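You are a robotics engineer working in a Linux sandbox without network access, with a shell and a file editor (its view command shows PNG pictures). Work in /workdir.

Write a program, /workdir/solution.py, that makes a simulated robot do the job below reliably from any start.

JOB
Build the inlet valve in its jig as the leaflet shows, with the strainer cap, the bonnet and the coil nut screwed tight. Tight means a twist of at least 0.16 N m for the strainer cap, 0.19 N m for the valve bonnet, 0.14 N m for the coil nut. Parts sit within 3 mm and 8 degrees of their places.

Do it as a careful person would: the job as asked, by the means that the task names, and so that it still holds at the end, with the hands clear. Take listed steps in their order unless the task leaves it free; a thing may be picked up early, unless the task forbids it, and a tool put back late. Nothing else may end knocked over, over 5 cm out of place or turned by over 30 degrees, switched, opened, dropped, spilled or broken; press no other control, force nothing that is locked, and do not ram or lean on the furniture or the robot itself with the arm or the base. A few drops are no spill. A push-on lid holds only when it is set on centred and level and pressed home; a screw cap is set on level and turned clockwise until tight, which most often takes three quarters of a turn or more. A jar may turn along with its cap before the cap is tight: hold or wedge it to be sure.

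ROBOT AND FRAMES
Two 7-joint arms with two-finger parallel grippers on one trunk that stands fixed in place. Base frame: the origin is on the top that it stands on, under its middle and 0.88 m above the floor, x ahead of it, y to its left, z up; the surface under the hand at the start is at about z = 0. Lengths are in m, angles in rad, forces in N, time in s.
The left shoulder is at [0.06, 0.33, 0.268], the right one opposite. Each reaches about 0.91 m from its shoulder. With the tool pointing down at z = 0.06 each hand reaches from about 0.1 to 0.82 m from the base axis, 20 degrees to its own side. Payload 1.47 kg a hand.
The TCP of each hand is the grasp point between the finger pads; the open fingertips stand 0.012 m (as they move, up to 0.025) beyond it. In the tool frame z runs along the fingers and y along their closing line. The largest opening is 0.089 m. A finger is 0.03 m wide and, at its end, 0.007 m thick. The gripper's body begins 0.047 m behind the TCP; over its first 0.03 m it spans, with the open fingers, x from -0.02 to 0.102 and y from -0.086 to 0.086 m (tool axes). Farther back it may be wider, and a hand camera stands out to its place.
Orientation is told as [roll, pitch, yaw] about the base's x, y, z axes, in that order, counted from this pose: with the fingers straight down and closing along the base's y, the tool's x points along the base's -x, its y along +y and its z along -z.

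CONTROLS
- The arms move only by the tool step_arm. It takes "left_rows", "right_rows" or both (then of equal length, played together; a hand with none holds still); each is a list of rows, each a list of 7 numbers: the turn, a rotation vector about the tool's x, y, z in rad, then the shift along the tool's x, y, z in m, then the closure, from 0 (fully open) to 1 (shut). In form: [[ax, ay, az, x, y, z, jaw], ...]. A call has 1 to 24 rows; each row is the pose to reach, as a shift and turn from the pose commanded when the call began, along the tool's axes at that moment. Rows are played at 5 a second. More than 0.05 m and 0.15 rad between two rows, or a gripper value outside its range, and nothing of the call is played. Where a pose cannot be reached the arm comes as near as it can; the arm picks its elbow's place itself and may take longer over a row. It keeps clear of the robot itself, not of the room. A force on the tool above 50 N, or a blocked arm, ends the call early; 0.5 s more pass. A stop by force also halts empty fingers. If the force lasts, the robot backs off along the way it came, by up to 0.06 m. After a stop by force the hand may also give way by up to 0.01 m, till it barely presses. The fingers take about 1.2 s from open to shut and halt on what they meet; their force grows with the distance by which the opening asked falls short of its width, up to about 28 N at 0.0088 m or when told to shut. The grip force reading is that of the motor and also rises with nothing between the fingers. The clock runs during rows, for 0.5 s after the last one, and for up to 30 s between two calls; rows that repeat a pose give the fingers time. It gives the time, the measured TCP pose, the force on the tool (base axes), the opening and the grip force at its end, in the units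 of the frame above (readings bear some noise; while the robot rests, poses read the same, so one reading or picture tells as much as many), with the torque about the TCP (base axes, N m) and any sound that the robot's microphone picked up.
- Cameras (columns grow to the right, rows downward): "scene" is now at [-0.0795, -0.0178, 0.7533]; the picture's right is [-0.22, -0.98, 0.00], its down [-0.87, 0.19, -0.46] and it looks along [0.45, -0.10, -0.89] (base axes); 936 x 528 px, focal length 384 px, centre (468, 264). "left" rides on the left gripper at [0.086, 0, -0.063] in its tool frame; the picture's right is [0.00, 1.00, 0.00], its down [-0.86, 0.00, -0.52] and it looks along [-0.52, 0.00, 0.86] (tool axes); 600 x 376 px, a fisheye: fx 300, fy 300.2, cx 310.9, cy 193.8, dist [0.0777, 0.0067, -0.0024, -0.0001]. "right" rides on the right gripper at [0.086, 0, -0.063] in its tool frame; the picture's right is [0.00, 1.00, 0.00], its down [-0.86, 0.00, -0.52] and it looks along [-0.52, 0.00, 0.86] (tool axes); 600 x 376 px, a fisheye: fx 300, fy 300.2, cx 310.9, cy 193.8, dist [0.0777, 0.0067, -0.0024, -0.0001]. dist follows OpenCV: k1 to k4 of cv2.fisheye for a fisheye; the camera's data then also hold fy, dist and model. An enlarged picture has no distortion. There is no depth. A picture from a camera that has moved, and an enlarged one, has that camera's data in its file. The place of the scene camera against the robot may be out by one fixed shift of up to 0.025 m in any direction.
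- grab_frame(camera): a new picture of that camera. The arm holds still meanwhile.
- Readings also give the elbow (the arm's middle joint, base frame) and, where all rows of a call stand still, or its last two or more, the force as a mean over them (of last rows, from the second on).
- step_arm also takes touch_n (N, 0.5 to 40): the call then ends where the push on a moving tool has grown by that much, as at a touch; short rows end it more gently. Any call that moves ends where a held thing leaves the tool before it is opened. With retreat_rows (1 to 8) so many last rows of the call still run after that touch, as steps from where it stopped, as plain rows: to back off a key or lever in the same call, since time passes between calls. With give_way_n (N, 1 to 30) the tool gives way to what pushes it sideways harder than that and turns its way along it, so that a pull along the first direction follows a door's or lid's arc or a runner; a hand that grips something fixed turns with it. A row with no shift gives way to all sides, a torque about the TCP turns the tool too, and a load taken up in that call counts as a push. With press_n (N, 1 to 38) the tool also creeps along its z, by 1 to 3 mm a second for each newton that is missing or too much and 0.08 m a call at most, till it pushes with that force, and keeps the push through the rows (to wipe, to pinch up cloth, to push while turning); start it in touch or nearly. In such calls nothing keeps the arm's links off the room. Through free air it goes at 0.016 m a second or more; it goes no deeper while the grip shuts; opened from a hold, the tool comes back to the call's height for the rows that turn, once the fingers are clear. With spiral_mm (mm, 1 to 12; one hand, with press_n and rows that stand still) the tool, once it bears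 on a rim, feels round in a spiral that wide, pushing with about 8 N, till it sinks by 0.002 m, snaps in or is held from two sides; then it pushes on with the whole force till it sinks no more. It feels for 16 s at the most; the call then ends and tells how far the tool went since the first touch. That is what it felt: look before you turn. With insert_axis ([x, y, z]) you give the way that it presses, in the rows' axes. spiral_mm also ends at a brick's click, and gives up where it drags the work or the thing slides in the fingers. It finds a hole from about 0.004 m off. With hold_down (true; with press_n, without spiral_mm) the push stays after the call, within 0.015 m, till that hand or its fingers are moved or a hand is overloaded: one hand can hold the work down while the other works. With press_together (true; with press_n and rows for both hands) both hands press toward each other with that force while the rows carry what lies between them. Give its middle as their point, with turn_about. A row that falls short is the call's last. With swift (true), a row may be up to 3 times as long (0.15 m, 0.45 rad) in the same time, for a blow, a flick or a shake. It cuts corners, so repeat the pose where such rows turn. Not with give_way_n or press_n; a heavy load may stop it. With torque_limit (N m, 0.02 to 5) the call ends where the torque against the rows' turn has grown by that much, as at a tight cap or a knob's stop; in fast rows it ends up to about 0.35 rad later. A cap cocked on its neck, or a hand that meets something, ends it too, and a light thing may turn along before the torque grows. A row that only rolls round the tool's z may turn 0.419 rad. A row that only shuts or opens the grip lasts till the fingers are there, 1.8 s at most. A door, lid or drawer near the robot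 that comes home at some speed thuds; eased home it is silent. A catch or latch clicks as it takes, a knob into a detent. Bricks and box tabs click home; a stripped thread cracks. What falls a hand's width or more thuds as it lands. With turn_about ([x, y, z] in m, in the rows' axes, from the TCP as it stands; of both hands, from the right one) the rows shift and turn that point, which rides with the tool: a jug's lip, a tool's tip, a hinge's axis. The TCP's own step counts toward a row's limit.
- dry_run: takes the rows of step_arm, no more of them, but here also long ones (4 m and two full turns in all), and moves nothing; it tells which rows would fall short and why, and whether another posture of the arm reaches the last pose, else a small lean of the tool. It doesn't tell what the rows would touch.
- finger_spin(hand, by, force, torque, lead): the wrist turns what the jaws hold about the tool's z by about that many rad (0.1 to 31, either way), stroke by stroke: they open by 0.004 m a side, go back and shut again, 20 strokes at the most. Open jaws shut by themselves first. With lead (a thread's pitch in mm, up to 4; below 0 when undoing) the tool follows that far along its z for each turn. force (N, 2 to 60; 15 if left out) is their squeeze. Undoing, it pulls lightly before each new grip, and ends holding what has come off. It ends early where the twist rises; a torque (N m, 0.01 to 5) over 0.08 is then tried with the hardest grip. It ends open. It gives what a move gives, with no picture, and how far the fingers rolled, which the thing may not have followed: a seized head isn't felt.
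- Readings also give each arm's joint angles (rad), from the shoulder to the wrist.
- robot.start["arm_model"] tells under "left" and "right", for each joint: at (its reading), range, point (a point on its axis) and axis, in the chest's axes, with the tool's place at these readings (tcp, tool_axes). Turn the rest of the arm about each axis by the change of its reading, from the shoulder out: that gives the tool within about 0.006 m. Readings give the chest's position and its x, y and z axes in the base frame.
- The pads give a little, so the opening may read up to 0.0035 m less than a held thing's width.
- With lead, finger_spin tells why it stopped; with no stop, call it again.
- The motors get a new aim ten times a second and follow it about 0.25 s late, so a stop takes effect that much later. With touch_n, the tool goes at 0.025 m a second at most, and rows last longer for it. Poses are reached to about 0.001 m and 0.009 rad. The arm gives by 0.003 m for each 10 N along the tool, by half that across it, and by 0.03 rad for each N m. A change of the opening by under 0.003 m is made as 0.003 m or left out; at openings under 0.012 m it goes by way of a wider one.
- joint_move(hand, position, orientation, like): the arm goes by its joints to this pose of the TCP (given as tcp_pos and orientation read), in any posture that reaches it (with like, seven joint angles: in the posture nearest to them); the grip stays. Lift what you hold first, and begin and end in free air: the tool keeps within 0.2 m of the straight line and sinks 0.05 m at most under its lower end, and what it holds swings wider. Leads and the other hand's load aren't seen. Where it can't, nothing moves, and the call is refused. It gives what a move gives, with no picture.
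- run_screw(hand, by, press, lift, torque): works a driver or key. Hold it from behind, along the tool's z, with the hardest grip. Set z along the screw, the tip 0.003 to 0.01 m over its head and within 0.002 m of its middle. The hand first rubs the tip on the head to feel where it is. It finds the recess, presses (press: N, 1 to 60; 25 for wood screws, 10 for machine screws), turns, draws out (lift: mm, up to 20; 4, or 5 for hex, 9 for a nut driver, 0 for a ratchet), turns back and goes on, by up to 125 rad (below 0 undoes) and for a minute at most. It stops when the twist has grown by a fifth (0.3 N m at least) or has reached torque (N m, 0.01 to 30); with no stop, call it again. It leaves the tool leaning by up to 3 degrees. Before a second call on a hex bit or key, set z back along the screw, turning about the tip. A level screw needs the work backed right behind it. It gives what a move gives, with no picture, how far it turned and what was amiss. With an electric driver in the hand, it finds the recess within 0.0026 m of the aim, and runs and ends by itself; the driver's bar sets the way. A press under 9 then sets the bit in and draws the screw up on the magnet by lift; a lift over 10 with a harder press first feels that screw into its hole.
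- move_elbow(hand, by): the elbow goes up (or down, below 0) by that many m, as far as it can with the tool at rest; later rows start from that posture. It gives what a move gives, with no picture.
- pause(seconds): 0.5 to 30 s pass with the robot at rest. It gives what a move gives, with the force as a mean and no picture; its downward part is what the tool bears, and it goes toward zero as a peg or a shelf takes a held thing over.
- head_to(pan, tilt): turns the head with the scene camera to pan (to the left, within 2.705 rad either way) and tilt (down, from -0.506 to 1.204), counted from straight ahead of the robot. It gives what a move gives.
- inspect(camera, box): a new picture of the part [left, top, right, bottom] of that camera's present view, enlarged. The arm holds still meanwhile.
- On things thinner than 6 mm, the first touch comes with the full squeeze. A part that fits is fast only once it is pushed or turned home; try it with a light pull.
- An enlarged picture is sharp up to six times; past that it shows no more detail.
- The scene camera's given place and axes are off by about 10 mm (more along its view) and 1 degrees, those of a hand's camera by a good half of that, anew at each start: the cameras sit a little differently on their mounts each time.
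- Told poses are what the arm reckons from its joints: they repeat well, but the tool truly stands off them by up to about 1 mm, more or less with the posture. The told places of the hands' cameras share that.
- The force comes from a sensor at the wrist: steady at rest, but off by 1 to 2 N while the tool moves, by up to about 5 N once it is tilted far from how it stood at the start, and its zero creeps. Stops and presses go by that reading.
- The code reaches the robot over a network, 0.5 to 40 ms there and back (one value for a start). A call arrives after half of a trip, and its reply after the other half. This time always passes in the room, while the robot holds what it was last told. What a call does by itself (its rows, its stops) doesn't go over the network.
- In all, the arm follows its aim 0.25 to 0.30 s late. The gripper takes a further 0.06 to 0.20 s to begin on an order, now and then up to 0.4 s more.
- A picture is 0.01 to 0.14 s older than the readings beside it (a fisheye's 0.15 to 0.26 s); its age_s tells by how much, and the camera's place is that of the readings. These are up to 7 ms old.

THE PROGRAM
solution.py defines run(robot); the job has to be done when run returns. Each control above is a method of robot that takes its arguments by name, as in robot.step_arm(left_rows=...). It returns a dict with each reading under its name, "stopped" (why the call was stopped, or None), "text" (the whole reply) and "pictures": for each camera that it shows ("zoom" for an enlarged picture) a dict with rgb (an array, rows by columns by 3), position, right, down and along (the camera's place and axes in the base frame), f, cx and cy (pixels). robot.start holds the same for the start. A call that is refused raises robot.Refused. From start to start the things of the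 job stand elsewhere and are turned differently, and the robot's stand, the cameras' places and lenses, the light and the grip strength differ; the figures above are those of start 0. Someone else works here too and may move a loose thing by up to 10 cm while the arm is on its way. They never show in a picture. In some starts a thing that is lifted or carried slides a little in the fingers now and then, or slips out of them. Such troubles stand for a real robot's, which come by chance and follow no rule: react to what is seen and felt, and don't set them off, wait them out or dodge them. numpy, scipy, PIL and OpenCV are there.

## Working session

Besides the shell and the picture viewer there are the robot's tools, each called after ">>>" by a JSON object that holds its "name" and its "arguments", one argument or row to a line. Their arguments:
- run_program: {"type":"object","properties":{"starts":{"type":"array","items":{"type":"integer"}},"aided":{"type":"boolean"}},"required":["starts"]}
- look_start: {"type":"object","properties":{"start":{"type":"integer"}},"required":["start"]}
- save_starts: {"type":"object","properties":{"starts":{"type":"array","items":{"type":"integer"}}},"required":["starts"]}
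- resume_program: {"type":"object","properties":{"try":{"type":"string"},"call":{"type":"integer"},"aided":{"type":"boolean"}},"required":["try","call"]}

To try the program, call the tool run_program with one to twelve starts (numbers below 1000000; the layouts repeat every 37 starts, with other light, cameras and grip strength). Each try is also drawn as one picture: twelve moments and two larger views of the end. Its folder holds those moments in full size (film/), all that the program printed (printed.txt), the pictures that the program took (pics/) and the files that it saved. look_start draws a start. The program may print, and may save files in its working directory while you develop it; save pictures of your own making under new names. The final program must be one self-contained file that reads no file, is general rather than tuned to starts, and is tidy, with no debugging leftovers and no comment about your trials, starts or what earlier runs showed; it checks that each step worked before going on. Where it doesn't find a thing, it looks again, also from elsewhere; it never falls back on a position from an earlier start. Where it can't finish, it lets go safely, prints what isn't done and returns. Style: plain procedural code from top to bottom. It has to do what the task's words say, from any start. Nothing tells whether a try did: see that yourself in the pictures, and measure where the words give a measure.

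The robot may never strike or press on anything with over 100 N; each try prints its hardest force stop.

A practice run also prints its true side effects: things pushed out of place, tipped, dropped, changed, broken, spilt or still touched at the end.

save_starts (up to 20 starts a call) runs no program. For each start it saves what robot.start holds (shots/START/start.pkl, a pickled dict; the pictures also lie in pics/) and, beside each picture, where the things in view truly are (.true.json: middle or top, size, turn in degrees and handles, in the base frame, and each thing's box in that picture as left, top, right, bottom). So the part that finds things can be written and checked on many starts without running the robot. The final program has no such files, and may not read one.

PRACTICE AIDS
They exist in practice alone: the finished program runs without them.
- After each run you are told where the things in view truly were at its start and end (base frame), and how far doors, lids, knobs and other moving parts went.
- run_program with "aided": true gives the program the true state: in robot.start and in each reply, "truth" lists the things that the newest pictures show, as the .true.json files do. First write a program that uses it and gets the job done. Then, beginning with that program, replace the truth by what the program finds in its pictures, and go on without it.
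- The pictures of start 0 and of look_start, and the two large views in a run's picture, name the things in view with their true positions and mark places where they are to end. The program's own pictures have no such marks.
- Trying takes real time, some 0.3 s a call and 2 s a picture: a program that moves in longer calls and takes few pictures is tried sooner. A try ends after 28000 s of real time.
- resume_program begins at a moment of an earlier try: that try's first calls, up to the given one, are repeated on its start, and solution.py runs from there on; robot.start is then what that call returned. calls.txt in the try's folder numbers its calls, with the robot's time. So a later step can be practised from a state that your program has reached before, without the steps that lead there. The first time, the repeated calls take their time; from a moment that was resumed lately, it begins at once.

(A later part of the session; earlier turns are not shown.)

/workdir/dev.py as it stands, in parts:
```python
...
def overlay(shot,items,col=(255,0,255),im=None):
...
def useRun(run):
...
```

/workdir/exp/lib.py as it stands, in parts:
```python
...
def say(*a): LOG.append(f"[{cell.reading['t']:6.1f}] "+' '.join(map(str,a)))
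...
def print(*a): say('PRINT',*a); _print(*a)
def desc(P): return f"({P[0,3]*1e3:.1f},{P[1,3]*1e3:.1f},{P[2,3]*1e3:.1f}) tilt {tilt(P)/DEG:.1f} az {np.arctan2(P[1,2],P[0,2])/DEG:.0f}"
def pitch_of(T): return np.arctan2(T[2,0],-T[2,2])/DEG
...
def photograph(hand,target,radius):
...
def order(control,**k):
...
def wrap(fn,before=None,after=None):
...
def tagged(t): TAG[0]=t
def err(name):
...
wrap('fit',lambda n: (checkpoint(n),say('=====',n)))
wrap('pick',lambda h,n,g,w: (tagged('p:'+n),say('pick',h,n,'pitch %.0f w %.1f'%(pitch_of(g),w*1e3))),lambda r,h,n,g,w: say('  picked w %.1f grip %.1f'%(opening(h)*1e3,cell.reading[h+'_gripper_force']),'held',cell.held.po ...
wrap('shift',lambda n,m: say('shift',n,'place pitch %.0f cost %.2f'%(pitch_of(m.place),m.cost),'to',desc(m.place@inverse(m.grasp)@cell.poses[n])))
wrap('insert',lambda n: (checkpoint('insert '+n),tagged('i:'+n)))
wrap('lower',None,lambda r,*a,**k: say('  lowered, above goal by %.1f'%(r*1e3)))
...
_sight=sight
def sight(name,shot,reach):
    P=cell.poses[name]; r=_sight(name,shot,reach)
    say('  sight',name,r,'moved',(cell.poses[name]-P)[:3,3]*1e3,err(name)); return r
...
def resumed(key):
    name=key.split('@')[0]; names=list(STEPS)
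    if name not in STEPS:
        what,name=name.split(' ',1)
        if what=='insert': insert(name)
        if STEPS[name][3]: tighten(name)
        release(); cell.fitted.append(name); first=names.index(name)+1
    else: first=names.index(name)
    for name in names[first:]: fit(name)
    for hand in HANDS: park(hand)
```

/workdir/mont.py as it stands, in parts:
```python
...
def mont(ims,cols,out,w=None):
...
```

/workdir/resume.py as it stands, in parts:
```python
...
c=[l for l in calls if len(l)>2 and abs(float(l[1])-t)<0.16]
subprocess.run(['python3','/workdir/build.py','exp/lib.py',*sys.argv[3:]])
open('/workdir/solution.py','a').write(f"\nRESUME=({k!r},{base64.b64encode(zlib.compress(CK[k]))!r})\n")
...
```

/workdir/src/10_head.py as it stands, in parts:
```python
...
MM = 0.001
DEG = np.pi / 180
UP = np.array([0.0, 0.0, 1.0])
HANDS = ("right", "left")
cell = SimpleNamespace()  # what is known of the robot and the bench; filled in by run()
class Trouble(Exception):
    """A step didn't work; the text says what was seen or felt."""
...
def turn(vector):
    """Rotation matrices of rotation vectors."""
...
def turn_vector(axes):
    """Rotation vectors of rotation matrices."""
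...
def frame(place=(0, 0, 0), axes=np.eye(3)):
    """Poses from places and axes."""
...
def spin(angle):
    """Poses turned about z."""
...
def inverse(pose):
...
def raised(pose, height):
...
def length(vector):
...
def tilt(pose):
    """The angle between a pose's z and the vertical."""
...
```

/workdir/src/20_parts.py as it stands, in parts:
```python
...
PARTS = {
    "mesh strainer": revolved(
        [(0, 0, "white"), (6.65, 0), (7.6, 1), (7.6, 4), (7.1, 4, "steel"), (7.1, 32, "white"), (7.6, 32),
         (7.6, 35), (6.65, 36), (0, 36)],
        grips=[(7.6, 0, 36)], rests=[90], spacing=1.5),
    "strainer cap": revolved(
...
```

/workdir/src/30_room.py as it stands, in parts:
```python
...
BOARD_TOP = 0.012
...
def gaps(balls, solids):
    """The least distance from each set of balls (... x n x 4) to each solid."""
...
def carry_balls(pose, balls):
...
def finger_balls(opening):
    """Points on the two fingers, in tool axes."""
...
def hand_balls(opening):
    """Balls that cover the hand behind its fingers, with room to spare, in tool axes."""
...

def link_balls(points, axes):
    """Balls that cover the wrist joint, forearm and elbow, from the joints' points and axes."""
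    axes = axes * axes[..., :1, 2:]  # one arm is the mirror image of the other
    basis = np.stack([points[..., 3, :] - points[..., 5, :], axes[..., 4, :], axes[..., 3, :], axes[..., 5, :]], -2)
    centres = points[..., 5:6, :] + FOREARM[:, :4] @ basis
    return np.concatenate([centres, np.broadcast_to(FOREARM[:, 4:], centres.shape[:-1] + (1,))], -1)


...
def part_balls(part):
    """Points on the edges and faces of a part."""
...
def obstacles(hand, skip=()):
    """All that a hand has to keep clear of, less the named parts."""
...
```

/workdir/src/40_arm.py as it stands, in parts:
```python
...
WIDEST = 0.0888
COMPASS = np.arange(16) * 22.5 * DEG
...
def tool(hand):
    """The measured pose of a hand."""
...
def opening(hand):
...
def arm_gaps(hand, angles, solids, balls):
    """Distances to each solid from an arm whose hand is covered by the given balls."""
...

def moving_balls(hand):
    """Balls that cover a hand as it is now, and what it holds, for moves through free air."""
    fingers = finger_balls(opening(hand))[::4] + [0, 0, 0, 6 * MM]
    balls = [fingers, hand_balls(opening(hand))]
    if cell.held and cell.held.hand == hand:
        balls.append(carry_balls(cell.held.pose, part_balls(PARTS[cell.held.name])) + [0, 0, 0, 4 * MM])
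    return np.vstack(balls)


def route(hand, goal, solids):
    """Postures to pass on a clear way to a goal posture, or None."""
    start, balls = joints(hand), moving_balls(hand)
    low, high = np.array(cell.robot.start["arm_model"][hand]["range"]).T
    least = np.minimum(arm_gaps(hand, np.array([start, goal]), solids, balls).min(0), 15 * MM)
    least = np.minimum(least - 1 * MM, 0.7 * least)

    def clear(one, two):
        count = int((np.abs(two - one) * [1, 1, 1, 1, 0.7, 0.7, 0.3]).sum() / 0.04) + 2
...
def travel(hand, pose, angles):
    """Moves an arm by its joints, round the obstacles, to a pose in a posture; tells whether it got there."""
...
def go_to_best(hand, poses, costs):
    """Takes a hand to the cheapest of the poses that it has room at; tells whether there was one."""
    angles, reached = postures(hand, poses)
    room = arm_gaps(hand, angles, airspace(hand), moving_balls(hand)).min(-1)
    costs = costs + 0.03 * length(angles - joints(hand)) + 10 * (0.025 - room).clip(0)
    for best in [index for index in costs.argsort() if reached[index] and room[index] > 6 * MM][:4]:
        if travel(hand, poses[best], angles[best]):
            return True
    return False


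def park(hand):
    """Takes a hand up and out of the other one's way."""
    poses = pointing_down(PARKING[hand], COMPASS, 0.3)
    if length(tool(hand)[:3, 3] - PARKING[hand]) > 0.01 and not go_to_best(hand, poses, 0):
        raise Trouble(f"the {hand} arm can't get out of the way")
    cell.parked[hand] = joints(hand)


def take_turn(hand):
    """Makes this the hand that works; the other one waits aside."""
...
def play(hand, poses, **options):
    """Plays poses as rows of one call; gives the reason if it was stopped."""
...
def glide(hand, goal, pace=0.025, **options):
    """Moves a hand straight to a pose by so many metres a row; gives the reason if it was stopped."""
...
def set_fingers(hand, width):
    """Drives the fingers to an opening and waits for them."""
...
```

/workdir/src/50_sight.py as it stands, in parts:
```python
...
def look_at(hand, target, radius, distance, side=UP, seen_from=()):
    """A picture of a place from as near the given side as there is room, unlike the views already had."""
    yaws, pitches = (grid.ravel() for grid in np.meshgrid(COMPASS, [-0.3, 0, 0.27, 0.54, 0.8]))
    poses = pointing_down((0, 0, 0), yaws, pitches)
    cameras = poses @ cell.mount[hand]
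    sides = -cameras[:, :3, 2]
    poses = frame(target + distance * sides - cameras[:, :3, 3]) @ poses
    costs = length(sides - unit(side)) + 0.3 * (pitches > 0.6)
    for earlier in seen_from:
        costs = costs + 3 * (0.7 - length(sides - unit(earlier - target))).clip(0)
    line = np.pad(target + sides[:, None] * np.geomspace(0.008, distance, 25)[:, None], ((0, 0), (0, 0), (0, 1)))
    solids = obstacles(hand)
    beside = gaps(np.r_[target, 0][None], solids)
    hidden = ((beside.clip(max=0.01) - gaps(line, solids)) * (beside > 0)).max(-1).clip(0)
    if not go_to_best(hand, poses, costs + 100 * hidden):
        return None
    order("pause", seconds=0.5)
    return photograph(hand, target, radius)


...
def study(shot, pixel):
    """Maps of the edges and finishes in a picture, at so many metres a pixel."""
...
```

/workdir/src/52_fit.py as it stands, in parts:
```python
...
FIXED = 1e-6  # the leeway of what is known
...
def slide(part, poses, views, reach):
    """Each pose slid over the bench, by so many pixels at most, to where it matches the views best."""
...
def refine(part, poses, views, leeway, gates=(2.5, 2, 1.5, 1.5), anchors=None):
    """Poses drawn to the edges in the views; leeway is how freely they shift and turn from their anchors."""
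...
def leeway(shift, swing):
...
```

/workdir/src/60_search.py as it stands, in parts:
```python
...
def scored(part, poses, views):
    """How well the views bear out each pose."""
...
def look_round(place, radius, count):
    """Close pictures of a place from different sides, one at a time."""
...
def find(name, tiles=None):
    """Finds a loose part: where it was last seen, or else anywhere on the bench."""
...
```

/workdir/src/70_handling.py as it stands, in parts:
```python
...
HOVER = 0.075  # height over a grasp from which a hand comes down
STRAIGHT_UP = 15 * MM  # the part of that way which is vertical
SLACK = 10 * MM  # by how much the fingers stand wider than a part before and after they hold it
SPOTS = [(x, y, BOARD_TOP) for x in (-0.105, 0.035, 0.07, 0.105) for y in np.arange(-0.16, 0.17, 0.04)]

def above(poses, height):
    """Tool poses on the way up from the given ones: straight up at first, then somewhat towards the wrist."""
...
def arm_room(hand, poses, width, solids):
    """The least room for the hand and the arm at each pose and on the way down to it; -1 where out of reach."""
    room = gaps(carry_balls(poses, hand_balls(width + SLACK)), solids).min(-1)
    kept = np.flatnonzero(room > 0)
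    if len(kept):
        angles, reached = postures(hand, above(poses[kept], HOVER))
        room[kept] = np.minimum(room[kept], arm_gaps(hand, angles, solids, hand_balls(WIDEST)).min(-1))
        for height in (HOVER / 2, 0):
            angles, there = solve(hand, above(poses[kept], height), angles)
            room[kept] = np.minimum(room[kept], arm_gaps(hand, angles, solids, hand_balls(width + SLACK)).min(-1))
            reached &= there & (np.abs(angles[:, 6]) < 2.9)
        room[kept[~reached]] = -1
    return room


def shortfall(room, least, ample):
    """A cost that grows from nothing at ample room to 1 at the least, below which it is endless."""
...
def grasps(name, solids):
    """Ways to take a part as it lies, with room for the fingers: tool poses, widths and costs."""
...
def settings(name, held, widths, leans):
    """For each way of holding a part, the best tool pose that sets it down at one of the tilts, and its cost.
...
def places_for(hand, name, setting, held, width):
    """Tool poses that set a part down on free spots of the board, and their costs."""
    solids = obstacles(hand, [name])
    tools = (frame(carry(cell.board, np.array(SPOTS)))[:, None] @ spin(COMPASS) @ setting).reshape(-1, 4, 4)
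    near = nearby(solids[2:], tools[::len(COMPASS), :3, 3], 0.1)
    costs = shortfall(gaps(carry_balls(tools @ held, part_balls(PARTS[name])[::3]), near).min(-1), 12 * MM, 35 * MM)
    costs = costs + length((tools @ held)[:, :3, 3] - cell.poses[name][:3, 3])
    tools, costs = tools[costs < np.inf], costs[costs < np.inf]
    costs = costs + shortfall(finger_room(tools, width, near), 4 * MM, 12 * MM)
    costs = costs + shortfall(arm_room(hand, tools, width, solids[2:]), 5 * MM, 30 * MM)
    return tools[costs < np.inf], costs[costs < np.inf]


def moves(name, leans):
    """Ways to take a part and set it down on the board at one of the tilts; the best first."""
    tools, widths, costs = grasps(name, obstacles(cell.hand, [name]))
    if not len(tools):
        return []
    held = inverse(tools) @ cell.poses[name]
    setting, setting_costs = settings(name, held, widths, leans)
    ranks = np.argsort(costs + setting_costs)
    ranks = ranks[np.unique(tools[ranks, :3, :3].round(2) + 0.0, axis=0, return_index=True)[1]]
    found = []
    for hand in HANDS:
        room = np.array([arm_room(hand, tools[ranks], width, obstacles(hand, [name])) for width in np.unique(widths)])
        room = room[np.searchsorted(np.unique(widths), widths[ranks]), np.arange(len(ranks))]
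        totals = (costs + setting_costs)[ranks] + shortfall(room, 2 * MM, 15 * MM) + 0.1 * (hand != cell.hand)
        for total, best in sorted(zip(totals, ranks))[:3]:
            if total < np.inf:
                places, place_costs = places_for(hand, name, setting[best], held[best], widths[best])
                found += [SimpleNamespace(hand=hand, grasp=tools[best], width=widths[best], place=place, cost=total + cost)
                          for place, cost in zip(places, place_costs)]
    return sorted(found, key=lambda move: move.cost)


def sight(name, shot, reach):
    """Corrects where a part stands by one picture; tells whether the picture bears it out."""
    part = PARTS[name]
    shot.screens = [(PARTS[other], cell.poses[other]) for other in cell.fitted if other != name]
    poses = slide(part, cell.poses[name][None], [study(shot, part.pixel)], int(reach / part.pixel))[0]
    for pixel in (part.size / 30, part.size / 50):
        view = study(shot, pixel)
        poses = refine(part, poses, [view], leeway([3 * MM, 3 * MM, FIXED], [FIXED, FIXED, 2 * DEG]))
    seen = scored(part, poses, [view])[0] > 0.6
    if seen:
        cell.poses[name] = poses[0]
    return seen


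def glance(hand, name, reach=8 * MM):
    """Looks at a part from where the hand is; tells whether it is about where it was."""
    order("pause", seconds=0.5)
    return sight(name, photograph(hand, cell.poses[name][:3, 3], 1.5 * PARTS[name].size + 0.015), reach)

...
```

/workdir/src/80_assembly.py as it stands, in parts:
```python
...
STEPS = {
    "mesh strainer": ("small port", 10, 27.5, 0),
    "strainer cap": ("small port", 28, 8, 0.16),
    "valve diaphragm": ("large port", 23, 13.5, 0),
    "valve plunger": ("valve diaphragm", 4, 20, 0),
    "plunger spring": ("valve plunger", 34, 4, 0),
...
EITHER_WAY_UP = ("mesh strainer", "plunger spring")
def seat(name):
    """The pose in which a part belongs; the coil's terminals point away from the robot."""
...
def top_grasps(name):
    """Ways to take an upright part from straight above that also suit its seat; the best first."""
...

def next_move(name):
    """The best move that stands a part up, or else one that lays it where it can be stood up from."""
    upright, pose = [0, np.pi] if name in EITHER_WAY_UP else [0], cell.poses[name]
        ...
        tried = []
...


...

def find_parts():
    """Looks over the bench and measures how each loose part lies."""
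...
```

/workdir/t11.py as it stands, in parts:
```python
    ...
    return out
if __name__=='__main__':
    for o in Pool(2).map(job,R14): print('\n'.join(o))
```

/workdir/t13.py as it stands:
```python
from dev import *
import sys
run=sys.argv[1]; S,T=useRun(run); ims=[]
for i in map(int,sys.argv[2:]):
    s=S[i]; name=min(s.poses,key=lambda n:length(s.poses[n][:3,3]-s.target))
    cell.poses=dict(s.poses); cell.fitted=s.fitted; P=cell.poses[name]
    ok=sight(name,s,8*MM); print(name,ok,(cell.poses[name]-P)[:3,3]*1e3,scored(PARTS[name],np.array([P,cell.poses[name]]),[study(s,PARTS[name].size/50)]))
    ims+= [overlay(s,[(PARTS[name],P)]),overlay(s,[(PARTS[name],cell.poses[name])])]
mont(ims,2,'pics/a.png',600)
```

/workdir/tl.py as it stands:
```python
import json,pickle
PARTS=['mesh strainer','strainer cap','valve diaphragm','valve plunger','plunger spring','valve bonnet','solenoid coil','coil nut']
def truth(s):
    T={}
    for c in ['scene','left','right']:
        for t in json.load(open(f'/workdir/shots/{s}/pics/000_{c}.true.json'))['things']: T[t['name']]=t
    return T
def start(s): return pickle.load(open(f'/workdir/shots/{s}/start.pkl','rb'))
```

View /workdir/pics/a.png

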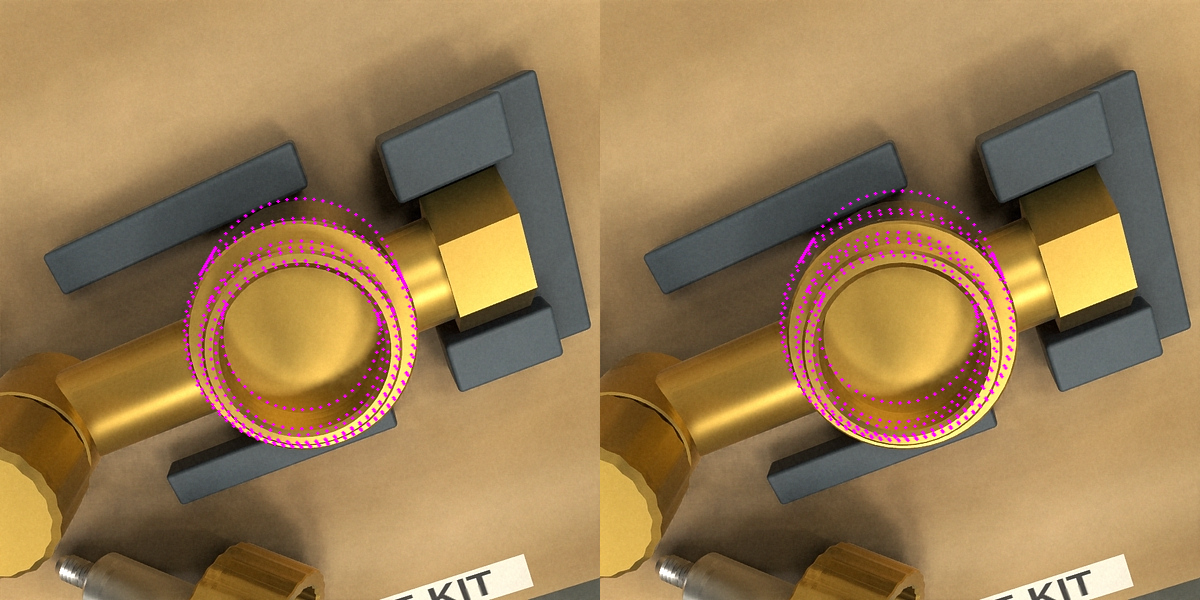

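```bash
cd /workdir; python3 - <<'E'
p='src/40_arm.py'; s=open(p).read()
a=s.index("def moving_balls"); b=s.index("def route")
s=s[:a]+'''def moving_balls(hand):
    """Balls that cover a hand as it is now, and what it holds, for moves through free air."""
    balls = padded_hand(opening(hand))
    if cell.held and cell.held.hand == hand:
        balls = np.r_[balls, carry_balls(cell.held.pose, part_balls(PARTS[cell.held.name])) + [0, 0, 0, 4 * MM]]
    return balls


'''+s[b:]
s=s.replace('''"""Takes a hand to the cheapest of the poses that it has room at; tells whether there was one."""''','''"""Takes a hand to the cheapest of the poses that it has room at; gives its number, or None."""''')
s=s.replace('''        if travel(hand, poses[best], angles[best]):
            return True
    return False''','''        if travel(hand, poses[best], angles[best]):
            return best
    return None''')
s=s.replace("> 0.01 and not go_to_best(hand, poses, 0):","> 0.01 and go_to_best(hand, poses, 0) is None:")
open(p,'w').write(s)

p='src/30_room.py'; s=open(p).read()
s=s.replace('''def link_balls(''','''def padded_hand(opening):
    """Balls that cover the fingers and the hand, with the room that they need in free air."""
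    return np.r_[finger_balls(opening)[::4] + [0, 0, 0, 6 * MM], hand_balls(opening)]


def link_balls(''')
open(p,'w').write(s)

p='src/50_sight.py'; s=open(p).read()
s=s.replace('''    if not go_to_best(hand, poses, costs + 100 * hidden):
        return None
    order("pause", seconds=0.5)
''','''    if go_to_best(hand, poses, costs + 100 * hidden) is None:
        return None
    if cell.closure[hand] > 0.01 and gaps(carry_balls(tool(hand), padded_hand(WIDEST)), solids).min() > 0:
        set_fingers(hand, WIDEST)
    else:
        order("pause", seconds=0.5)
''')
open(p,'w').write(s)

p='src/70_handling.py'; s=open(p).read()
s=s.replace('''SPOTS = [(x, y, BOARD_TOP) for x in (-0.105, 0.035, 0.07, 0.105) for y in np.arange(-0.16, 0.17, 0.04)]''',
'''SPOTS = [(x, y, BOARD_TOP) for x in np.arange(-0.105, 0.11, 0.035) for y in np.arange(-0.12, 0.19, 0.04)
         if x > 0.02 or y > 0.11 or (x < -0.1 and y > 0.03)]  # where either hand reaches straight down''')
s=s.replace("arm_gaps(hand, angles, solids, hand_balls(WIDEST)).min(-1))","arm_gaps(hand, angles, solids, padded_hand(width + SLACK)).min(-1) - 5 * MM)")
s=s.replace('''    costs = costs + length((tools @ held)[:, :3, 3] - cell.poses[name][:3, 3])
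''','')
a=s.index("def moves(name")
s=s[:a]+'''def moves(name, leans):
    """Ways to take a part and set it down on the board at one of the tilts; the best first."""
    pose = cell.poses[name]
    tools, widths, costs = grasps(name, obstacles(cell.hand, [name]))
    if not len(tools):
        return []
    held = inverse(tools) @ pose
    setting, setting_costs = settings(name, held, widths, leans)
    costs, found = costs + setting_costs, []
    ranks = costs.argsort()
    ranks = ranks[np.unique(np.c_[tools[ranks, :3, 2], tools[ranks, :3, 0], widths[ranks]].round(2) + 0.0, axis=0, return_index=True)[1]]
    for hand in HANDS:
        totals, solids = costs[ranks] + 0.1 * (hand != cell.hand), obstacles(hand, [name])
        for width in np.unique(widths[ranks]):
            alike = widths[ranks] == width
            totals[alike] += shortfall(arm_room(hand, tools[ranks[alike]], width, solids), 2 * MM, 15 * MM)
        for total, best in sorted(zip(totals[totals < np.inf], ranks[totals < np.inf]))[:3]:
            places, place_costs = places_for(hand, name, setting[best], held[best], widths[best])
            found += [SimpleNamespace(hand=hand, grasp=tools[best], width=widths[best], rest=rest,
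                                      cost=total + cost + length(rest[:3, 3] - pose[:3, 3]))
                      for rest, cost in zip(places @ held[best], place_costs)]
    return sorted(found, key=lambda move: move.cost)


def sight(name, shot, reach=8 * MM):
    """Corrects where a part stands by one picture; tells whether the picture bears it out."""
    part, poses = PARTS[name], cell.poses[name][None]
    shot.screens = [(PARTS[other], cell.poses[other]) for other in cell.fitted if other != name]
    poses = np.r_[poses, slide(part, poses, [study(shot, part.pixel)], int(reach / part.pixel))[0]]
    for pixel in (part.size / 30, part.size / 60):
        views = [study(shot, pixel)]
        poses = np.concatenate([slide(part, pose[None], views, 4)[0] for pose in poses])
    poses = refine(part, poses, views, leeway([3 * MM, 3 * MM, FIXED], [FIXED, FIXED, 2 * DEG]))
    scores = scored(part, poses, views)
    if scores.max() > 0.6:
        cell.poses[name] = poses[scores.argmax()]
    return scores.max() > 0.6


def glance(hand, name):
    """Looks at a part from where the hand is; tells whether it is about where it was."""
    order("pause", seconds=0.5)
    return sight(name, photograph(hand, cell.poses[name][:3, 3], 1.5 * PARTS[name].size + 0.015))


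def fit_held(shot, held, squash):
    """How a picture shows a part to sit between the fingers, which let it slide and swing only along their pads."""
    part = PARTS[held.name]
    shot.tool = np.diag([1, squash, 1, 1])
    swings, slides = (grid.reshape(-1, 1) for grid in np.meshgrid(np.arange(-24, 25, 4) * DEG, np.arange(-12, 13) * MM))
    poses = frame(held.pose[:3, 3] + slides * UP, turn(swings * [0, 1, 0]) @ held.pose[:3, :3])
    views = [study(shot, part.size / 30)]
    poses = np.r_[held.pose[None], poses[np.argsort(-scored(part, poses, views))[:6]]]
    for views in (views, [study(shot, part.size / 60)]):
        poses = refine(part, poses, views, leeway([1 * MM, FIXED, 2 * MM], [FIXED, 5 * DEG, FIXED]))
    scores = scored(part, poses, views)
    return poses[scores.argmax()], scores.max()


def has_slid():
    """Looks at the part in the hand; tells whether it has moved there, and then takes note of how it sits."""
    held = cell.held
    shot = photograph(held.hand, (tool(held.hand) @ held.pose)[:3, 3], PARTS[held.name].size + 0.015)
    pose, score = fit_held(shot, held, min(opening(held.hand) / held.width, 1))
    return False


def rise(hand):
    """Takes a hand up from where it holds or held a part; gives the reason if it was stopped."""
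    heights = (4 * MM, 9 * MM, STRAIGHT_UP, 0.025, 0.04, 0.055, HOVER, HOVER)
    return play(hand, np.array([above(cell.aim[hand], height) for height in heights]))


def pick(name, move):
    """Takes a part from above and lifts it."""
    hand, width, held = move.hand, move.width, inverse(move.grasp) @ cell.poses[name]
    take_turn(hand)
    set_fingers(hand, width + SLACK)
    if go_to_best(hand, above(move.grasp, HOVER)[None], 0) is None:
        raise Trouble(f"the {hand} arm finds no clear way to the {name}")
    if not glance(hand, name):
        raise Trouble(f"the {name} isn't where it was")
    grasp = cell.poses[name] @ inverse(held)
    if glide(hand, above(grasp, STRAIGHT_UP), 5 * MM, touch_n=5) or glide(hand, grasp, 3 * MM, touch_n=5):
        raise Trouble(f"the fingers met something on their way to the {name}")
    held = inverse(tool(hand)) @ cell.poses[name]
    held[1, 3] = 0
    set_fingers(hand, 0)
    if not 0.6 * width < opening(hand) < width + 2 * MM:
        raise Trouble(f"the fingers didn't shut on the {name}")
    cell.held = SimpleNamespace(hand=hand, name=name, pose=held, width=width)
    del cell.poses[name]
    has_slid()
    if rise(hand):
        raise Trouble(f"the {name} didn't come up with the hand")


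def lower(hand, goal, beyond=4 * MM):
    """Lowers what a hand holds to a pose and on until it touches; gives how far above the pose it stopped."""
    if not glide(hand, raised(goal, 6 * MM), 2 * MM, touch_n=4):
        glide(hand, raised(goal, -beyond), 1 * MM, touch_n=3)
    return tool(hand)[2, 3] - goal[2, 3]


def release():
    """Opens the fingers and lifts the hand clear."""
    held, cell.held = cell.held, None
    cell.poses[held.name] = tool(held.hand) @ held.pose
    set_fingers(held.hand, held.width + SLACK)
    rise(held.hand)


def set_down(leans, near):
    """Sets the part in the hand down on the board at one of the tilts, as nearly in a given pose as there is room."""
    held = cell.held
    setting = settings(held.name, held.pose[None], np.array([held.width]), leans)[0][0]
    places, costs = places_for(held.hand, held.name, setting, held.pose, held.width)
    apart = places @ held.pose - near
    costs = costs + 10 * length(apart[:, :3, 3]) + 5 * length(apart[:, :3, 2]) + 0.3 * length(apart[:, :3, 0])
    best = go_to_best(held.hand, above(places, HOVER), costs) if len(places) else None
    if best is None:
        raise Trouble(f"there is no room to set the {held.name} down")
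    order("pause", seconds=0.5)
    has_slid()
    if glide(held.hand, above(places[best], STRAIGHT_UP), 5 * MM, touch_n=5) or lower(held.hand, places[best]) > 6 * MM:
        raise Trouble(f"the {held.name} met something on its way down")
    release()
'''
open(p,'w').write(s)

p='src/80_assembly.py'; s=open(p).read()
a=s.index("def next_move"); b=s.index("def find_parts")
s=s[:a]+'''def upright_tilts(name):
    return [0, np.pi] if name in EITHER_WAY_UP else [0]


def next_move(name):
    """The best move that stands a part up, or else one that lays it where it can be stood up from; and its tilts."""
    pose, lying, tried = cell.poses[name], PARTS[name].rests[:1], []
    options = [(move.cost, move, upright_tilts(name)) for move in moves(name, upright_tilts(name))[:1]]
    if not options or options[0][0] > 2.2:
        for move in moves(name, lying):
            if len(tried) < 10 and all(move.rest[:3, 2] @ rest[:3, 2] < 0.8 or length(move.rest - rest)[:3].sum() > 9
                                       for rest in tried):
                tried.append(move.rest)
                cell.poses[name] = move.rest
                options += [(move.cost + 0.3 + onward.cost, move, lying) for onward in moves(name, upright_tilts(name))[:1]]
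        cell.poses[name] = pose
    if not options:
        raise Trouble(f"there is no room to stand the {name} up")
    return min(options, key=lambda option: option[0])[1:]


def make_ready(name):
    """Stands a part upright where a hand can take it from above, if need be by way of its side; gives that grasp."""
    for _ in range(4):
        if name in EITHER_WAY_UP and tilt(cell.poses[name]) > 90 * DEG:
            cell.poses[name] = cell.poses[name] @ frame(axes=turn([np.pi, 0, 0]))
        ready = top_grasps(name) if tilt(cell.poses[name]) < 4 * DEG else []
        if ready:
            return ready[0]
        move, leans = next_move(name)
        pick(name, move)
        set_down(leans, move.rest)
        find(name)
    raise Trouble(f"the {name} doesn't stay upright")


def insert(name):
    """Brings the part in the hand over its seat, looks at the seat and lowers the part into it."""
    hand, part = cell.held.hand, PARTS[name]
    top = max(cell.poses[other][2, 3] + PARTS[other].half for other in cell.fitted)
    lift = max(top + 0.02 - seat(name)[2, 3] + part.half, 0.04)
    turns = spin(np.zeros(1) if part.marks else COMPASS)
    if go_to_best(hand, raised(seat(name) @ turns @ inverse(cell.held.pose), lift) @ frame([-0.04, 0, 0]), 0) is None:
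        raise Trouble(f"the {hand} arm finds no clear way to the valve")
    if not glance(hand, STEPS[name][0]):
        raise Trouble(f"the {STEPS[name][0]} isn't in sight")
    has_slid()
    goal = frame(seat(name)[:3, 3], cell.aim[hand][:3, :3]) @ frame(-cell.held.pose[:3, 3])
    glide(hand, raised(goal, lift))
    return lower(hand, goal)


def tighten(name):
    hand = cell.held.hand
    for _ in range(3):
        reply = order("finger_spin", hand=hand, by=20, force=25, torque=1.5 * STEPS[name][3], lead=1.5)
        cell.aim[hand] = tool(hand)
        if reply["stopped"]:
            break


def check_seated(name):
    for shot in look_round(seat(name)[:3, 3], 1.5 * PARTS[name].size + 0.015, 3):
        pass
    cell.poses[name] = seat(name)


def recover():
    """Gets the hand free and up after a trouble."""
    hand, held = cell.hand, cell.held
    if held and opening(hand) > 0.5 * held.width:
        rise(hand)
        set_down(upright_tilts(held.name), tool(hand) @ held.pose)
        return
    if held:
        cell.held, cell.poses[held.name] = None, tool(hand) @ held.pose
    set_fingers(hand, opening(hand) + SLACK)
    if tool(hand)[2, 3] < 0.11:
        rise(hand)


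def fit(name):
    """Does one step of the leaflet."""
    for attempt in range(4):
        try:
            if attempt or tilt(cell.poses[name]) > 4 * DEG:
                find(name)
            pick(name, make_ready(name))
            insert(name)
            if STEPS[name][3]:
                tighten(name)
            release()
            check_seated(name)
            cell.fitted.append(name)
            return
        except Trouble as trouble:
            print(f"{name}: {trouble}")
            recover()
    raise Trouble(f"the {name} doesn't go in")


'''+s[b:]
s=s.replace("length(move.rest - rest)[:3].sum() > 9","length(move.rest[:3, 3] - rest[:3, 3]) > 0.15")
open(p,'w').write(s)

p='exp/lib.py'; s=open(p).read()
a=s.index("wrap('pick'"); b=s.index("wrap('insert'")
s=s[:a]+'''wrap('pick',lambda n,m: (tagged('p:'+n),say('pick',m.hand,n,'pitch %.0f w %.1f cost %.2f'%(pitch_of(m.grasp),m.width*1e3,m.cost))),lambda r,n,m: say('  picked w %.1f grip %.1f'%(opening(m.hand)*1e3,cell.reading[m.hand+'_gripper_force']),'held',cell.held.pose[:3,3]*1e3,'F',cell.reading[m.hand+'_contact_force']))
wrap('set_down',lambda l,n: (tagged('s:'+cell.held.name),say('set_down',desc(n))))
wrap('release',lambda: say('  release pitch %.0f'%pitch_of(tool(cell.hand)),desc(tool(cell.hand)@cell.held.pose)))
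wrap('check_seated',lambda n: tagged('c:'+n),lambda r,n: say('  seated',desc(cell.poses[n]),err(n),TT.get(n,{}).get('yaw')))
def heldsay(r,shot,held,squash):
    d=r[0][:3,3]-held.pose[:3,3]; a=turn_vector(r[0][:3,:3]@held.pose[:3,:3].T)[1]/DEG
    say('  in hand dx %.1f dz %.1f swing %.1f score %.2f'%(d[0]*1e3,d[2]*1e3,a,r[1]))
wrap('fit_held',None,heldsay)
'''+s[b:]
s=s.replace("def sight(name,shot,reach):\n    P=cell.poses[name]; r=_sight(name,shot,reach)","def sight(name,shot,*a):\n    P=cell.poses[name]; r=_sight(name,shot,*a)")
s=s.replace("release(); cell.fitted.append(name)","release(); check_seated(name); cell.fitted.append(name)")
open(p,'w').write(s)
E
python3 t13.py 021_start42 4; python3 resume.py 017_start42 'valve diaphragm'
```

```text
large port True [-0.6252 -0.2607  0.    ] [0.8713 0.9752]
valve diaphragm@369.4 [['208', '369.4', 's', 'step_arm']]
```

>>> {"name": "resume_program", "arguments": {
  "try": "017_start42",
  "call": 208,
  "aided": true
}}

```text
start 42: the program ran to its end; ended at 1161 s after 294 calls; force stops 0; side effects: none; picture: runs/022_start42/film.png
truly, at the start (base frame, m): mesh strainer middle [0.318, -0.2, 0.03], turned 105.0 degrees; valve diaphragm middle [0.426, -0.164, 0.022], turned 32.0 degrees; valve plunger middle [0.173, -0.233, 0.033], turned 14.0 degrees; plunger spring middle [0.433, -0.084, 0.02], turned -136.0 degrees; solenoid coil middle [0.344, -0.344, 0.03], turned 139.0 degrees; strainer cap middle [0.308, 0.01, 0.024], turned 126.0 degrees; valve bonnet middle [0.209, -0.087, 0.029], turned 62.0 degrees; coil nut middle [0.42, -0.244, 0.019], turned 20.0 degrees; humidity dial middle [0.315, -0.485, 0.348], turned to 0.0 degrees (shut 0.0, open 270.0); power switch middle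 [0.314, -0.445, 0.246], turned to 0.0 degrees (shut 0.0, open 70.0); blower switch middle [0.314, -0.525, 0.246], turned to 0.0 degrees (shut 0.0, open 70.0); valve leaflet middle [0.593, -0.06, 0.133], turned -84.0 degrees; water valve lever middle [0.206, -0.475, 0.065], turned to 0.0 degrees (shut 0.0, open 90.0); inlet valve body middle [0.265, -0.119, 0.03], turned -90.0 degrees; valve kit board middle [0.3, -0.12, 0.015], turned -90.0 degrees; humidifier door middle [0.268, -0.789, 0.297], turned to 0.1 degrees (shut 0.0, open 112.0)
truly, at the end (base frame, m): valve diaphragm middle [0.265, -0.147, 0.046], turned 123.0 degrees; plunger spring middle [0.265, -0.147, 0.082], turned -158.0 degrees; solenoid coil middle [0.269, -0.148, 0.08], turned -94.0 degrees; strainer cap middle [0.265, -0.079, 0.055], turned -178.0 degrees; valve bonnet middle [0.265, -0.147, 0.076], turned -59.0 degrees; coil nut middle [0.265, -0.147, 0.106], turned -1.0 degrees; water panel carton middle [0.323, 0.338, 0.082], turned -90.0 degrees; humidity dial middle [0.315, -0.485, 0.348], turned to 0.0 degrees (shut 0.0, open 270.0); carton flap middle [0.323, 0.512, 0.081], turned to -0.0 degrees (shut 0.0, open 170.0); new pad frame middle [0.392, 0.421, 0.029], turned -92.0 degrees; power switch middle [0.314, -0.445, 0.246], turned to 0.0 degrees (shut 0.0, open 70.0); blower switch middle [0.314, -0.525, 0.246], turned to 0.0 degrees (shut 0.0, open 70.0)
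truly, parts that move: humidity dial turns from 0 (shut) to 270 (open) degrees: 0 at the start, 0 to 0 on the way, 0 at the end; power switch turns from 0 (shut) to 70 (open) degrees: 0 at the start, 0 to 0 on the way, 0 at the end; blower switch turns from 0 (shut) to 70 (open) degrees: 0 at the start, 0 to 0 on the way, 0 at the end; water valve lever turns from 0 (shut) to 90 (open) degrees: 0 at the start, 0 to 0 on the way, 0 at the end; humidifier door turns from 0 (shut) to 112 (open) degrees: 0.1 at the start, 0.1 to 0.1 on the way, 0.1 at the end; carton flap turns from 0 (shut) to 170 (open) degrees: -0 at the start, -0 to -0 on the way, -0 at the end
real 980 robot 1161.2
```

```bash
cd /workdir; cut -c1-230 runs/022_start42/log.txt | sed -E 's/stopped in row [0-9]+ \((left|right) hand\): //; s/ T \[[^]]*\]//'
```

```text
[ 369.4] ===== valve diaphragm
[ 369.4] pick right valve diaphragm pitch 0 w 18.4 cost 0.03
[ 374.4]   sight valve diaphragm True moved [ 0.2136 -0.0903  0.    ] truth [ 426. -164.   22.] tilt 0
[ 382.1]   in hand dx 0.7 dz -0.8 swing 2.3 score 0.56
[ 384.7]   picked w 14.0 grip 28.3 held [ 0.1807  0.     29.1994] F [0.0, 0.1, 0.0]
[ 387.8]   sight large port True moved [-0.636 -0.397  0.   ] 
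[ 387.8]   in hand dx -1.1 dz 0.9 swing 3.9 score 0.62
[ 397.7]     step_arm {'touch_n': 3} -> TOUCH  xyz [ 264.8 -147.8   75.1] F [-0.3, 0.1, 0.3] w 13.7
[ 397.7]   lowered, above goal by 1.0
[ 397.7]   release pitch -0 (265.0,-147.7,45.9) tilt 0.1 az 34
[ 414.9]   seated (264.5,-148.3,44.9) tilt 0.0 az 66 truth [ 264. -148.   46.] tilt 0 123.0
[ 414.9] ===== valve plunger
[ 414.9] pick left valve plunger pitch -15 w 13.0 cost 0.56
[ 434.4]   sight valve plunger True moved [ 0.1059 -0.1273 -0.    ] truth [ 173. -233.   33.] tilt 0
[ 441.5]   in hand dx -1.4 dz 0.5 swing 1.4 score 0.94
[ 444.2]   picked w 12.8 grip 27.9 held [ 5.3168  0.     10.5793] F [-1.2, -0.3, -0.4]
[ 444.2] set_down (335.0,-240.1,33.0) tilt 0.0 az -90
[ 451.8]   in hand dx -1.2 dz 0.6 swing 2.1 score 0.90
[ 460.0]     step_arm {'touch_n': 3} -> TOUCH  xyz [ 337.4 -240.9   44.6] F [-1.0, -0.6, 0.6] w 12.8
[ 460.0]   lowered, above goal by -0.0
[ 460.0]   release pitch -15 (335.0,-240.9,33.0) tilt 0.2 az -90
[ 474.6] measure valve plunger (334.9,-240.5,33.0) tilt 0.0 az -90 truth [ 335. -241.   33.] tilt 0
[ 474.6] pick left valve plunger pitch 0 w 13.0 cost 0.00
[ 479.3]   sight valve plunger True moved [-0.2209 -0.3642 -0.    ] truth [ 335. -241.   33.] tilt 0
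[ 486.4]   in hand dx 0.0 dz -0.1 swing 0.4 score 0.86
[ 489.1]   picked w 12.8 grip 27.9 held [-0.5025  0.     24.3009] F [-0.4, -0.4, -0.6]
[ 491.7]   sight valve diaphragm True moved [-0.5425  0.1152  0.    ] truth [ 264. -148.   46.] tilt 0
[ 491.7]   in hand dx -0.0 dz 0.0 swing 0.7 score 0.86
[ 500.8]     step_arm {'touch_n': 3} -> TOUCH  xyz [ 264.7 -148.2   85.3] F [-0.3, -0.2, 0.1] w 12.8
[ 500.8]   lowered, above goal by 1.1
[ 500.8]   release pitch 0 (264.2,-148.1,61.0) tilt 0.0 az -90
[ 513.4]   seated (264.0,-148.1,59.9) tilt 0.0 az 66 truth [ 264. -148.   61.] tilt 0 103.0
[ 513.4] ===== plunger spring
[ 513.4] pick left plunger spring pitch 0 w 12.0 cost 0.02
[ 518.9]   sight plunger spring True moved [-0.4515  0.1232 -0.    ] truth [433. -84.  20.] tilt 0
[ 526.8]   in hand dx -2.8 dz 2.3 swing -0.0 score 0.89
[ 529.4]   picked w 12.1 grip 27.9 held [ 0.2871  0.     21.9   ] F [-0.4, 0.0, 0.1]
[ 531.5]   sight valve plunger True moved [0.3093 1.1601 0.    ] truth [ 264. -148.   61.] tilt 0
[ 531.5]   in hand dx -3.0 dz 3.0 swing -8.5 score 0.85
[ 539.8]     step_arm {'touch_n': 3} -> TOUCH  xyz [ 264.9 -147.2  103.7] F [-0.5, -0.1, 0.9] w 12.1
[ 539.8]   lowered, above goal by 0.9
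[ 539.8]   release pitch 0 (264.7,-147.4,81.8) tilt 0.0 az -113
[ 553.8]   seated (264.3,-147.0,80.9) tilt 0.0 az 66 truth [ 265. -147.   82.] tilt 0 -158.0
[ 553.8] ===== valve bonnet
[ 571.4] measure valve bonnet (207.2,-85.1,29.1) tilt 113.0 az 58 truth [207. -85.  29.] tilt 113
[ 571.4] pick left valve bonnet pitch 10 w 50.0 cost 0.63
[ 605.8]   sight valve bonnet True moved [ 0.3155  0.0612 -0.    ] truth [207. -85.  29.] tilt 113
[ 612.8]   in hand dx 0.1 dz -0.2 swing 0.6 score 0.81
[ 615.8]   picked w 49.1 grip 27.1 held [-20.9852   0.      26.8626] F [-0.6, 0.1, -1.8]
[ 615.8] set_down (195.2,-0.0,29.1) tilt 113.0 az 22
[ 618.9]   in hand dx 0.3 dz -0.7 swing -0.3 score 0.84
[ 627.3]     step_arm {'touch_n': 3} -> TOUCH  xyz [180.3  -6.3  59.6] F [-0.4, 0.0, -1.7] w 49.1
[ 627.3]   lowered, above goal by 0.4
[ 627.3]   release pitch 10 (195.1,-0.2,29.5) tilt 112.9 az 23
[ 644.5] measure valve bonnet (194.4,1.0,29.1) tilt 113.0 az 20 truth [194.   1.  29.] tilt 113
[ 644.5] pick left valve bonnet pitch 65 w 18.0 cost 1.31
[ 662.1]   sight valve bonnet True moved [ 0.1568 -0.3076 -0.    ] truth [194.   1.  29.] tilt 113
[ 669.6]   in hand dx -0.0 dz -0.3 swing -0.0 score 0.96
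[ 672.6]   picked w 17.6 grip 28.0 held [ 1.0781  0.     28.6497] F [-2.0, -0.5, -0.8]
[ 672.6] set_down (300.2,39.9,47.5) tilt 0.0 az 92
[ 679.0]   in hand dx -0.3 dz 0.8 swing 1.4 score 0.94
[ 687.5]     step_arm {'touch_n': 3} -> TOUCH  xyz [319.5  31.6  67.8] F [-0.2, -0.7, 0.8] w 17.6
[ 687.5]   lowered, above goal by 0.2
[ 687.5]   release pitch -48 (300.5,39.4,47.8) tilt 0.2 az 44
[ 707.2] measure valve bonnet (299.8,39.8,47.5) tilt 0.0 az -90 truth [300.  40.  48.] tilt 0
[ 707.2] pick left valve bonnet pitch 0 w 50.0 cost 0.02
[ 712.0]   sight valve bonnet True moved [0.0694 0.1175 0.    ] truth [300.  40.  48.] tilt 0
[ 719.2]   in hand dx -0.4 dz -0.0 swing 0.7 score 0.91
[ 722.2]   picked w 49.7 grip 27.5 held [ 0.0826  0.     -3.6996] F [0.0, -0.2, -1.7]
[ 724.9]   sight large port True moved [-0.0582  0.4582  0.    ] 
[ 724.9]   in hand dx -0.4 dz -0.1 swing 0.1 score 0.91
[ 734.9]     step_arm {'touch_n': 4} -> TOUCH  xyz [ 264.5 -147.9   78.1] F [-0.1, -0.5, -2.3] w 49.7
[ 734.9]   lowered, above goal by 6.4
[ 801.0]     finger_spin {'by': 20, 'force': 25, 'torque': 0.28500000000000003, 'lead': 1.5} -> None {'fingers rolled': 16.755, 'strokes': 6} xyz [ 264.1 -147.3   75.1] F [0.2, 0.3, 0.1] w 74.0
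[ 851.2]     finger_spin {'by': 20, 'force': 25, 'torque': 0.28500000000000003, 'lead': 1.5} -> the twist at the wrist rose to the torque asked for {'fingers rolled': 8.098, 'strokes': 5} xyz [ 265.1 -147.    74. ] F [-0.1, 0.5, 0
[ 851.2]   release pitch -1 (265.0,-147.0,77.7) tilt 1.1 az 171
[ 867.8]   seated (264.5,-147.8,75.4) tilt 0.0 az -78 truth [ 265. -148.   76.] tilt 0 -54.0
[ 867.8] ===== solenoid coil
[ 867.8] pick left solenoid coil pitch -15 w 42.0 cost 0.43
[ 879.9]   sight solenoid coil True moved [-0.2075  0.0155  0.    ] truth [ 344. -344.   30.] tilt 0
[ 886.9]   in hand dx 1.3 dz -1.7 swing 1.0 score 0.89
[ 889.5]   picked w 41.2 grip 28.2 held [ 7.0098  0.     12.5112] F [-0.5, 1.0, -0.6]
[ 889.5] set_down (335.0,-240.1,30.0) tilt 0.0 az 90
[ 892.6]   in hand dx 0.6 dz -1.3 swing 0.5 score 1.01
[ 900.8]     step_arm {'touch_n': 3} -> TOUCH  xyz [ 335.2 -244.2   43.9] F [-0.7, 0.4, 0.6] w 41.2
[ 900.8]   lowered, above goal by 0.0
[ 900.8]   release pitch -15 (335.2,-240.7,30.0) tilt 0.2 az 108
[ 915.6] measure solenoid coil (335.1,-240.1,30.1) tilt 0.2 az 89 truth [ 334. -244.   30.] tilt 0
[ 915.6] pick left solenoid coil pitch 0 w 42.0 cost 0.00
[ 920.9]   sight solenoid coil True moved [0.2486 0.1014 0.    ] truth [ 334. -244.   30.] tilt 0
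[ 927.8]   in hand dx 1.0 dz -1.3 swing 0.4 score 0.99
[ 930.3]   picked w 41.2 grip 27.8 held [-0.2055  0.     22.0382] F [0.1, 0.2, -1.0]
[ 934.4]   sight valve bonnet True moved [ 0.5604 -0.2021  0.    ] truth [ 265. -148.   76.] tilt 0
[ 934.4]   in hand dx 0.7 dz -1.1 swing 0.2 score 1.04
[ 945.8]     step_arm {'touch_n': 3} -> TOUCH  xyz [ 265.  -148.1  102.9] F [-0.2, 0.6, 0.4] w 41.2
[ 945.8]   lowered, above goal by 1.0
[ 945.8]   release pitch -0 (264.7,-148.1,80.9) tilt 0.2 az -27
[ 958.2]   seated (265.0,-148.0,79.9) tilt 0.0 az -78 truth [ 269. -148.   80.] tilt 0 -89.0
[ 958.2] ===== coil nut
[ 958.2] pick left coil nut pitch 0 w 28.0 cost 0.02
[ 962.5]   sight coil nut True moved [-0.6241  0.1658  0.    ] truth [ 420. -244.   19.] tilt 0
[ 969.6]   in hand dx 0.8 dz -1.5 swing 0.7 score 1.04
[ 972.0]   picked w 27.5 grip 27.4 held [ 0.0924  0.     22.1999] F [0.0, 0.3, -0.1]
[ 975.6]   sight valve bonnet True moved [-0.8407  0.5161  0.    ] truth [ 265. -148.   76.] tilt 0
[ 975.6]   in hand dx 0.6 dz -1.3 swing 0.7 score 1.09
[ 981.1]     step_arm {'touch_n': 4} -> TOUCH  xyz [ 264.3 -147.7  135.8] F [1.0, 0.1, 0.3] w 27.5
[ 981.1]   lowered, above goal by 8.7
[1045.8]     finger_spin {'by': 20, 'force': 25, 'torque': 0.21000000000000002, 'lead': 1.5} -> None {'fingers rolled': 17.977, 'strokes': 7} xyz [ 264.4 -147.4  132.6] F [-0.1, 0.2, 0.3] w 41.2
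[1108.5]     finger_spin {'by': 20, 'force': 25, 'torque': 0.21000000000000002, 'lead': 1.5} -> None {'fingers rolled': 16.232, 'strokes': 6} xyz [ 264.8 -147.2  130.3] F [0.2, 0.2, 0.3] w 41.2
[1144.5]     finger_spin {'by': 20, 'force': 25, 'torque': 0.21000000000000002, 'lead': 1.5} -> the twist at the wrist rose to the torque asked for {'fingers rolled': 3.718, 'strokes': 4} xyz [ 265.2 -147.3  129.9] F [0.1, 0.4, 0.
[1144.5]   release pitch 0 (264.9,-147.6,107.7) tilt 1.2 az 43
[1157.6]   seated (264.2,-147.5,104.9) tilt 0.0 az -78 truth [ 265. -147.  106.] tilt 0 -1.0
```

View /workdir/runs/022_start42/film.png

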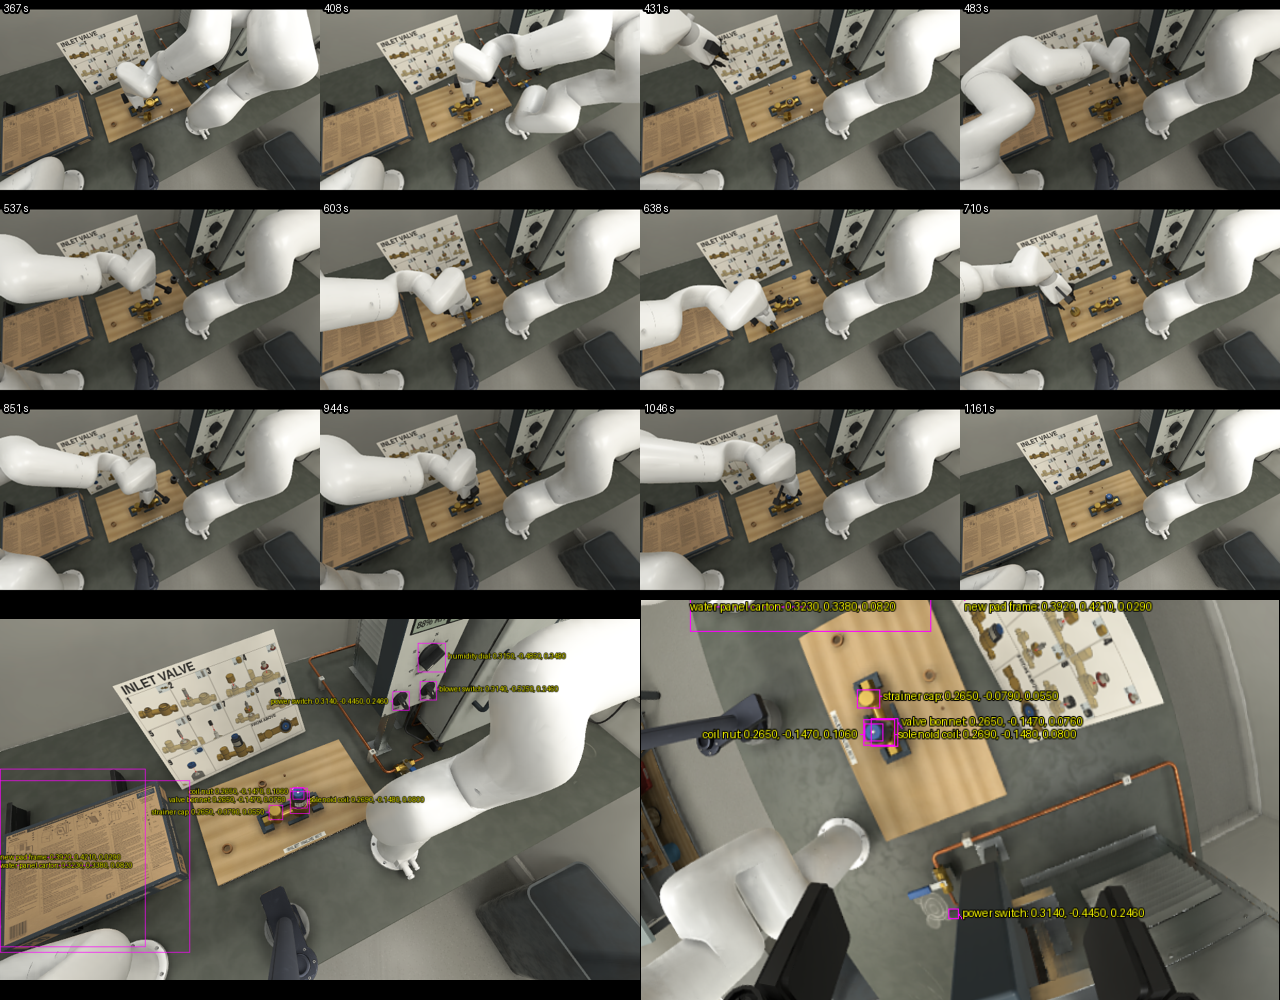

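```bash
cd /workdir; cat > t14.py <<'E'
from dev import *
import sys
def held_shots(run):
    S,T=useRun(run)
    return [(i,s) for i,s in enumerate(S) if s.held and length((s.tool@s.held.pose)[:3,3]-s.target)<1e-4]
if __name__=='__main__':
  ims=[]
  for run in sys.argv[1].split(','):
    for i,s in held_shots(run):
        if len(sys.argv)>2 and not any(a in s.held.name for a in sys.argv[2:]): continue
        P,sc=fit_held(s,s.held,min((s.width+1.5*MM)/s.held.width,1))
        im=overlay(s,[(PARTS[s.held.name],P)]); cv2.putText(im,f'{i} {sc:.2f}',(5,40),0,1.4,(255,0,255),3); ims.append(im)
  mont(ims[:24],6 if len(ims)>8 else 4,'pics/a.png',250 if len(ims)>8 else 380)
E
python3 t14.py 022_start42
```

```text
(no output)
```

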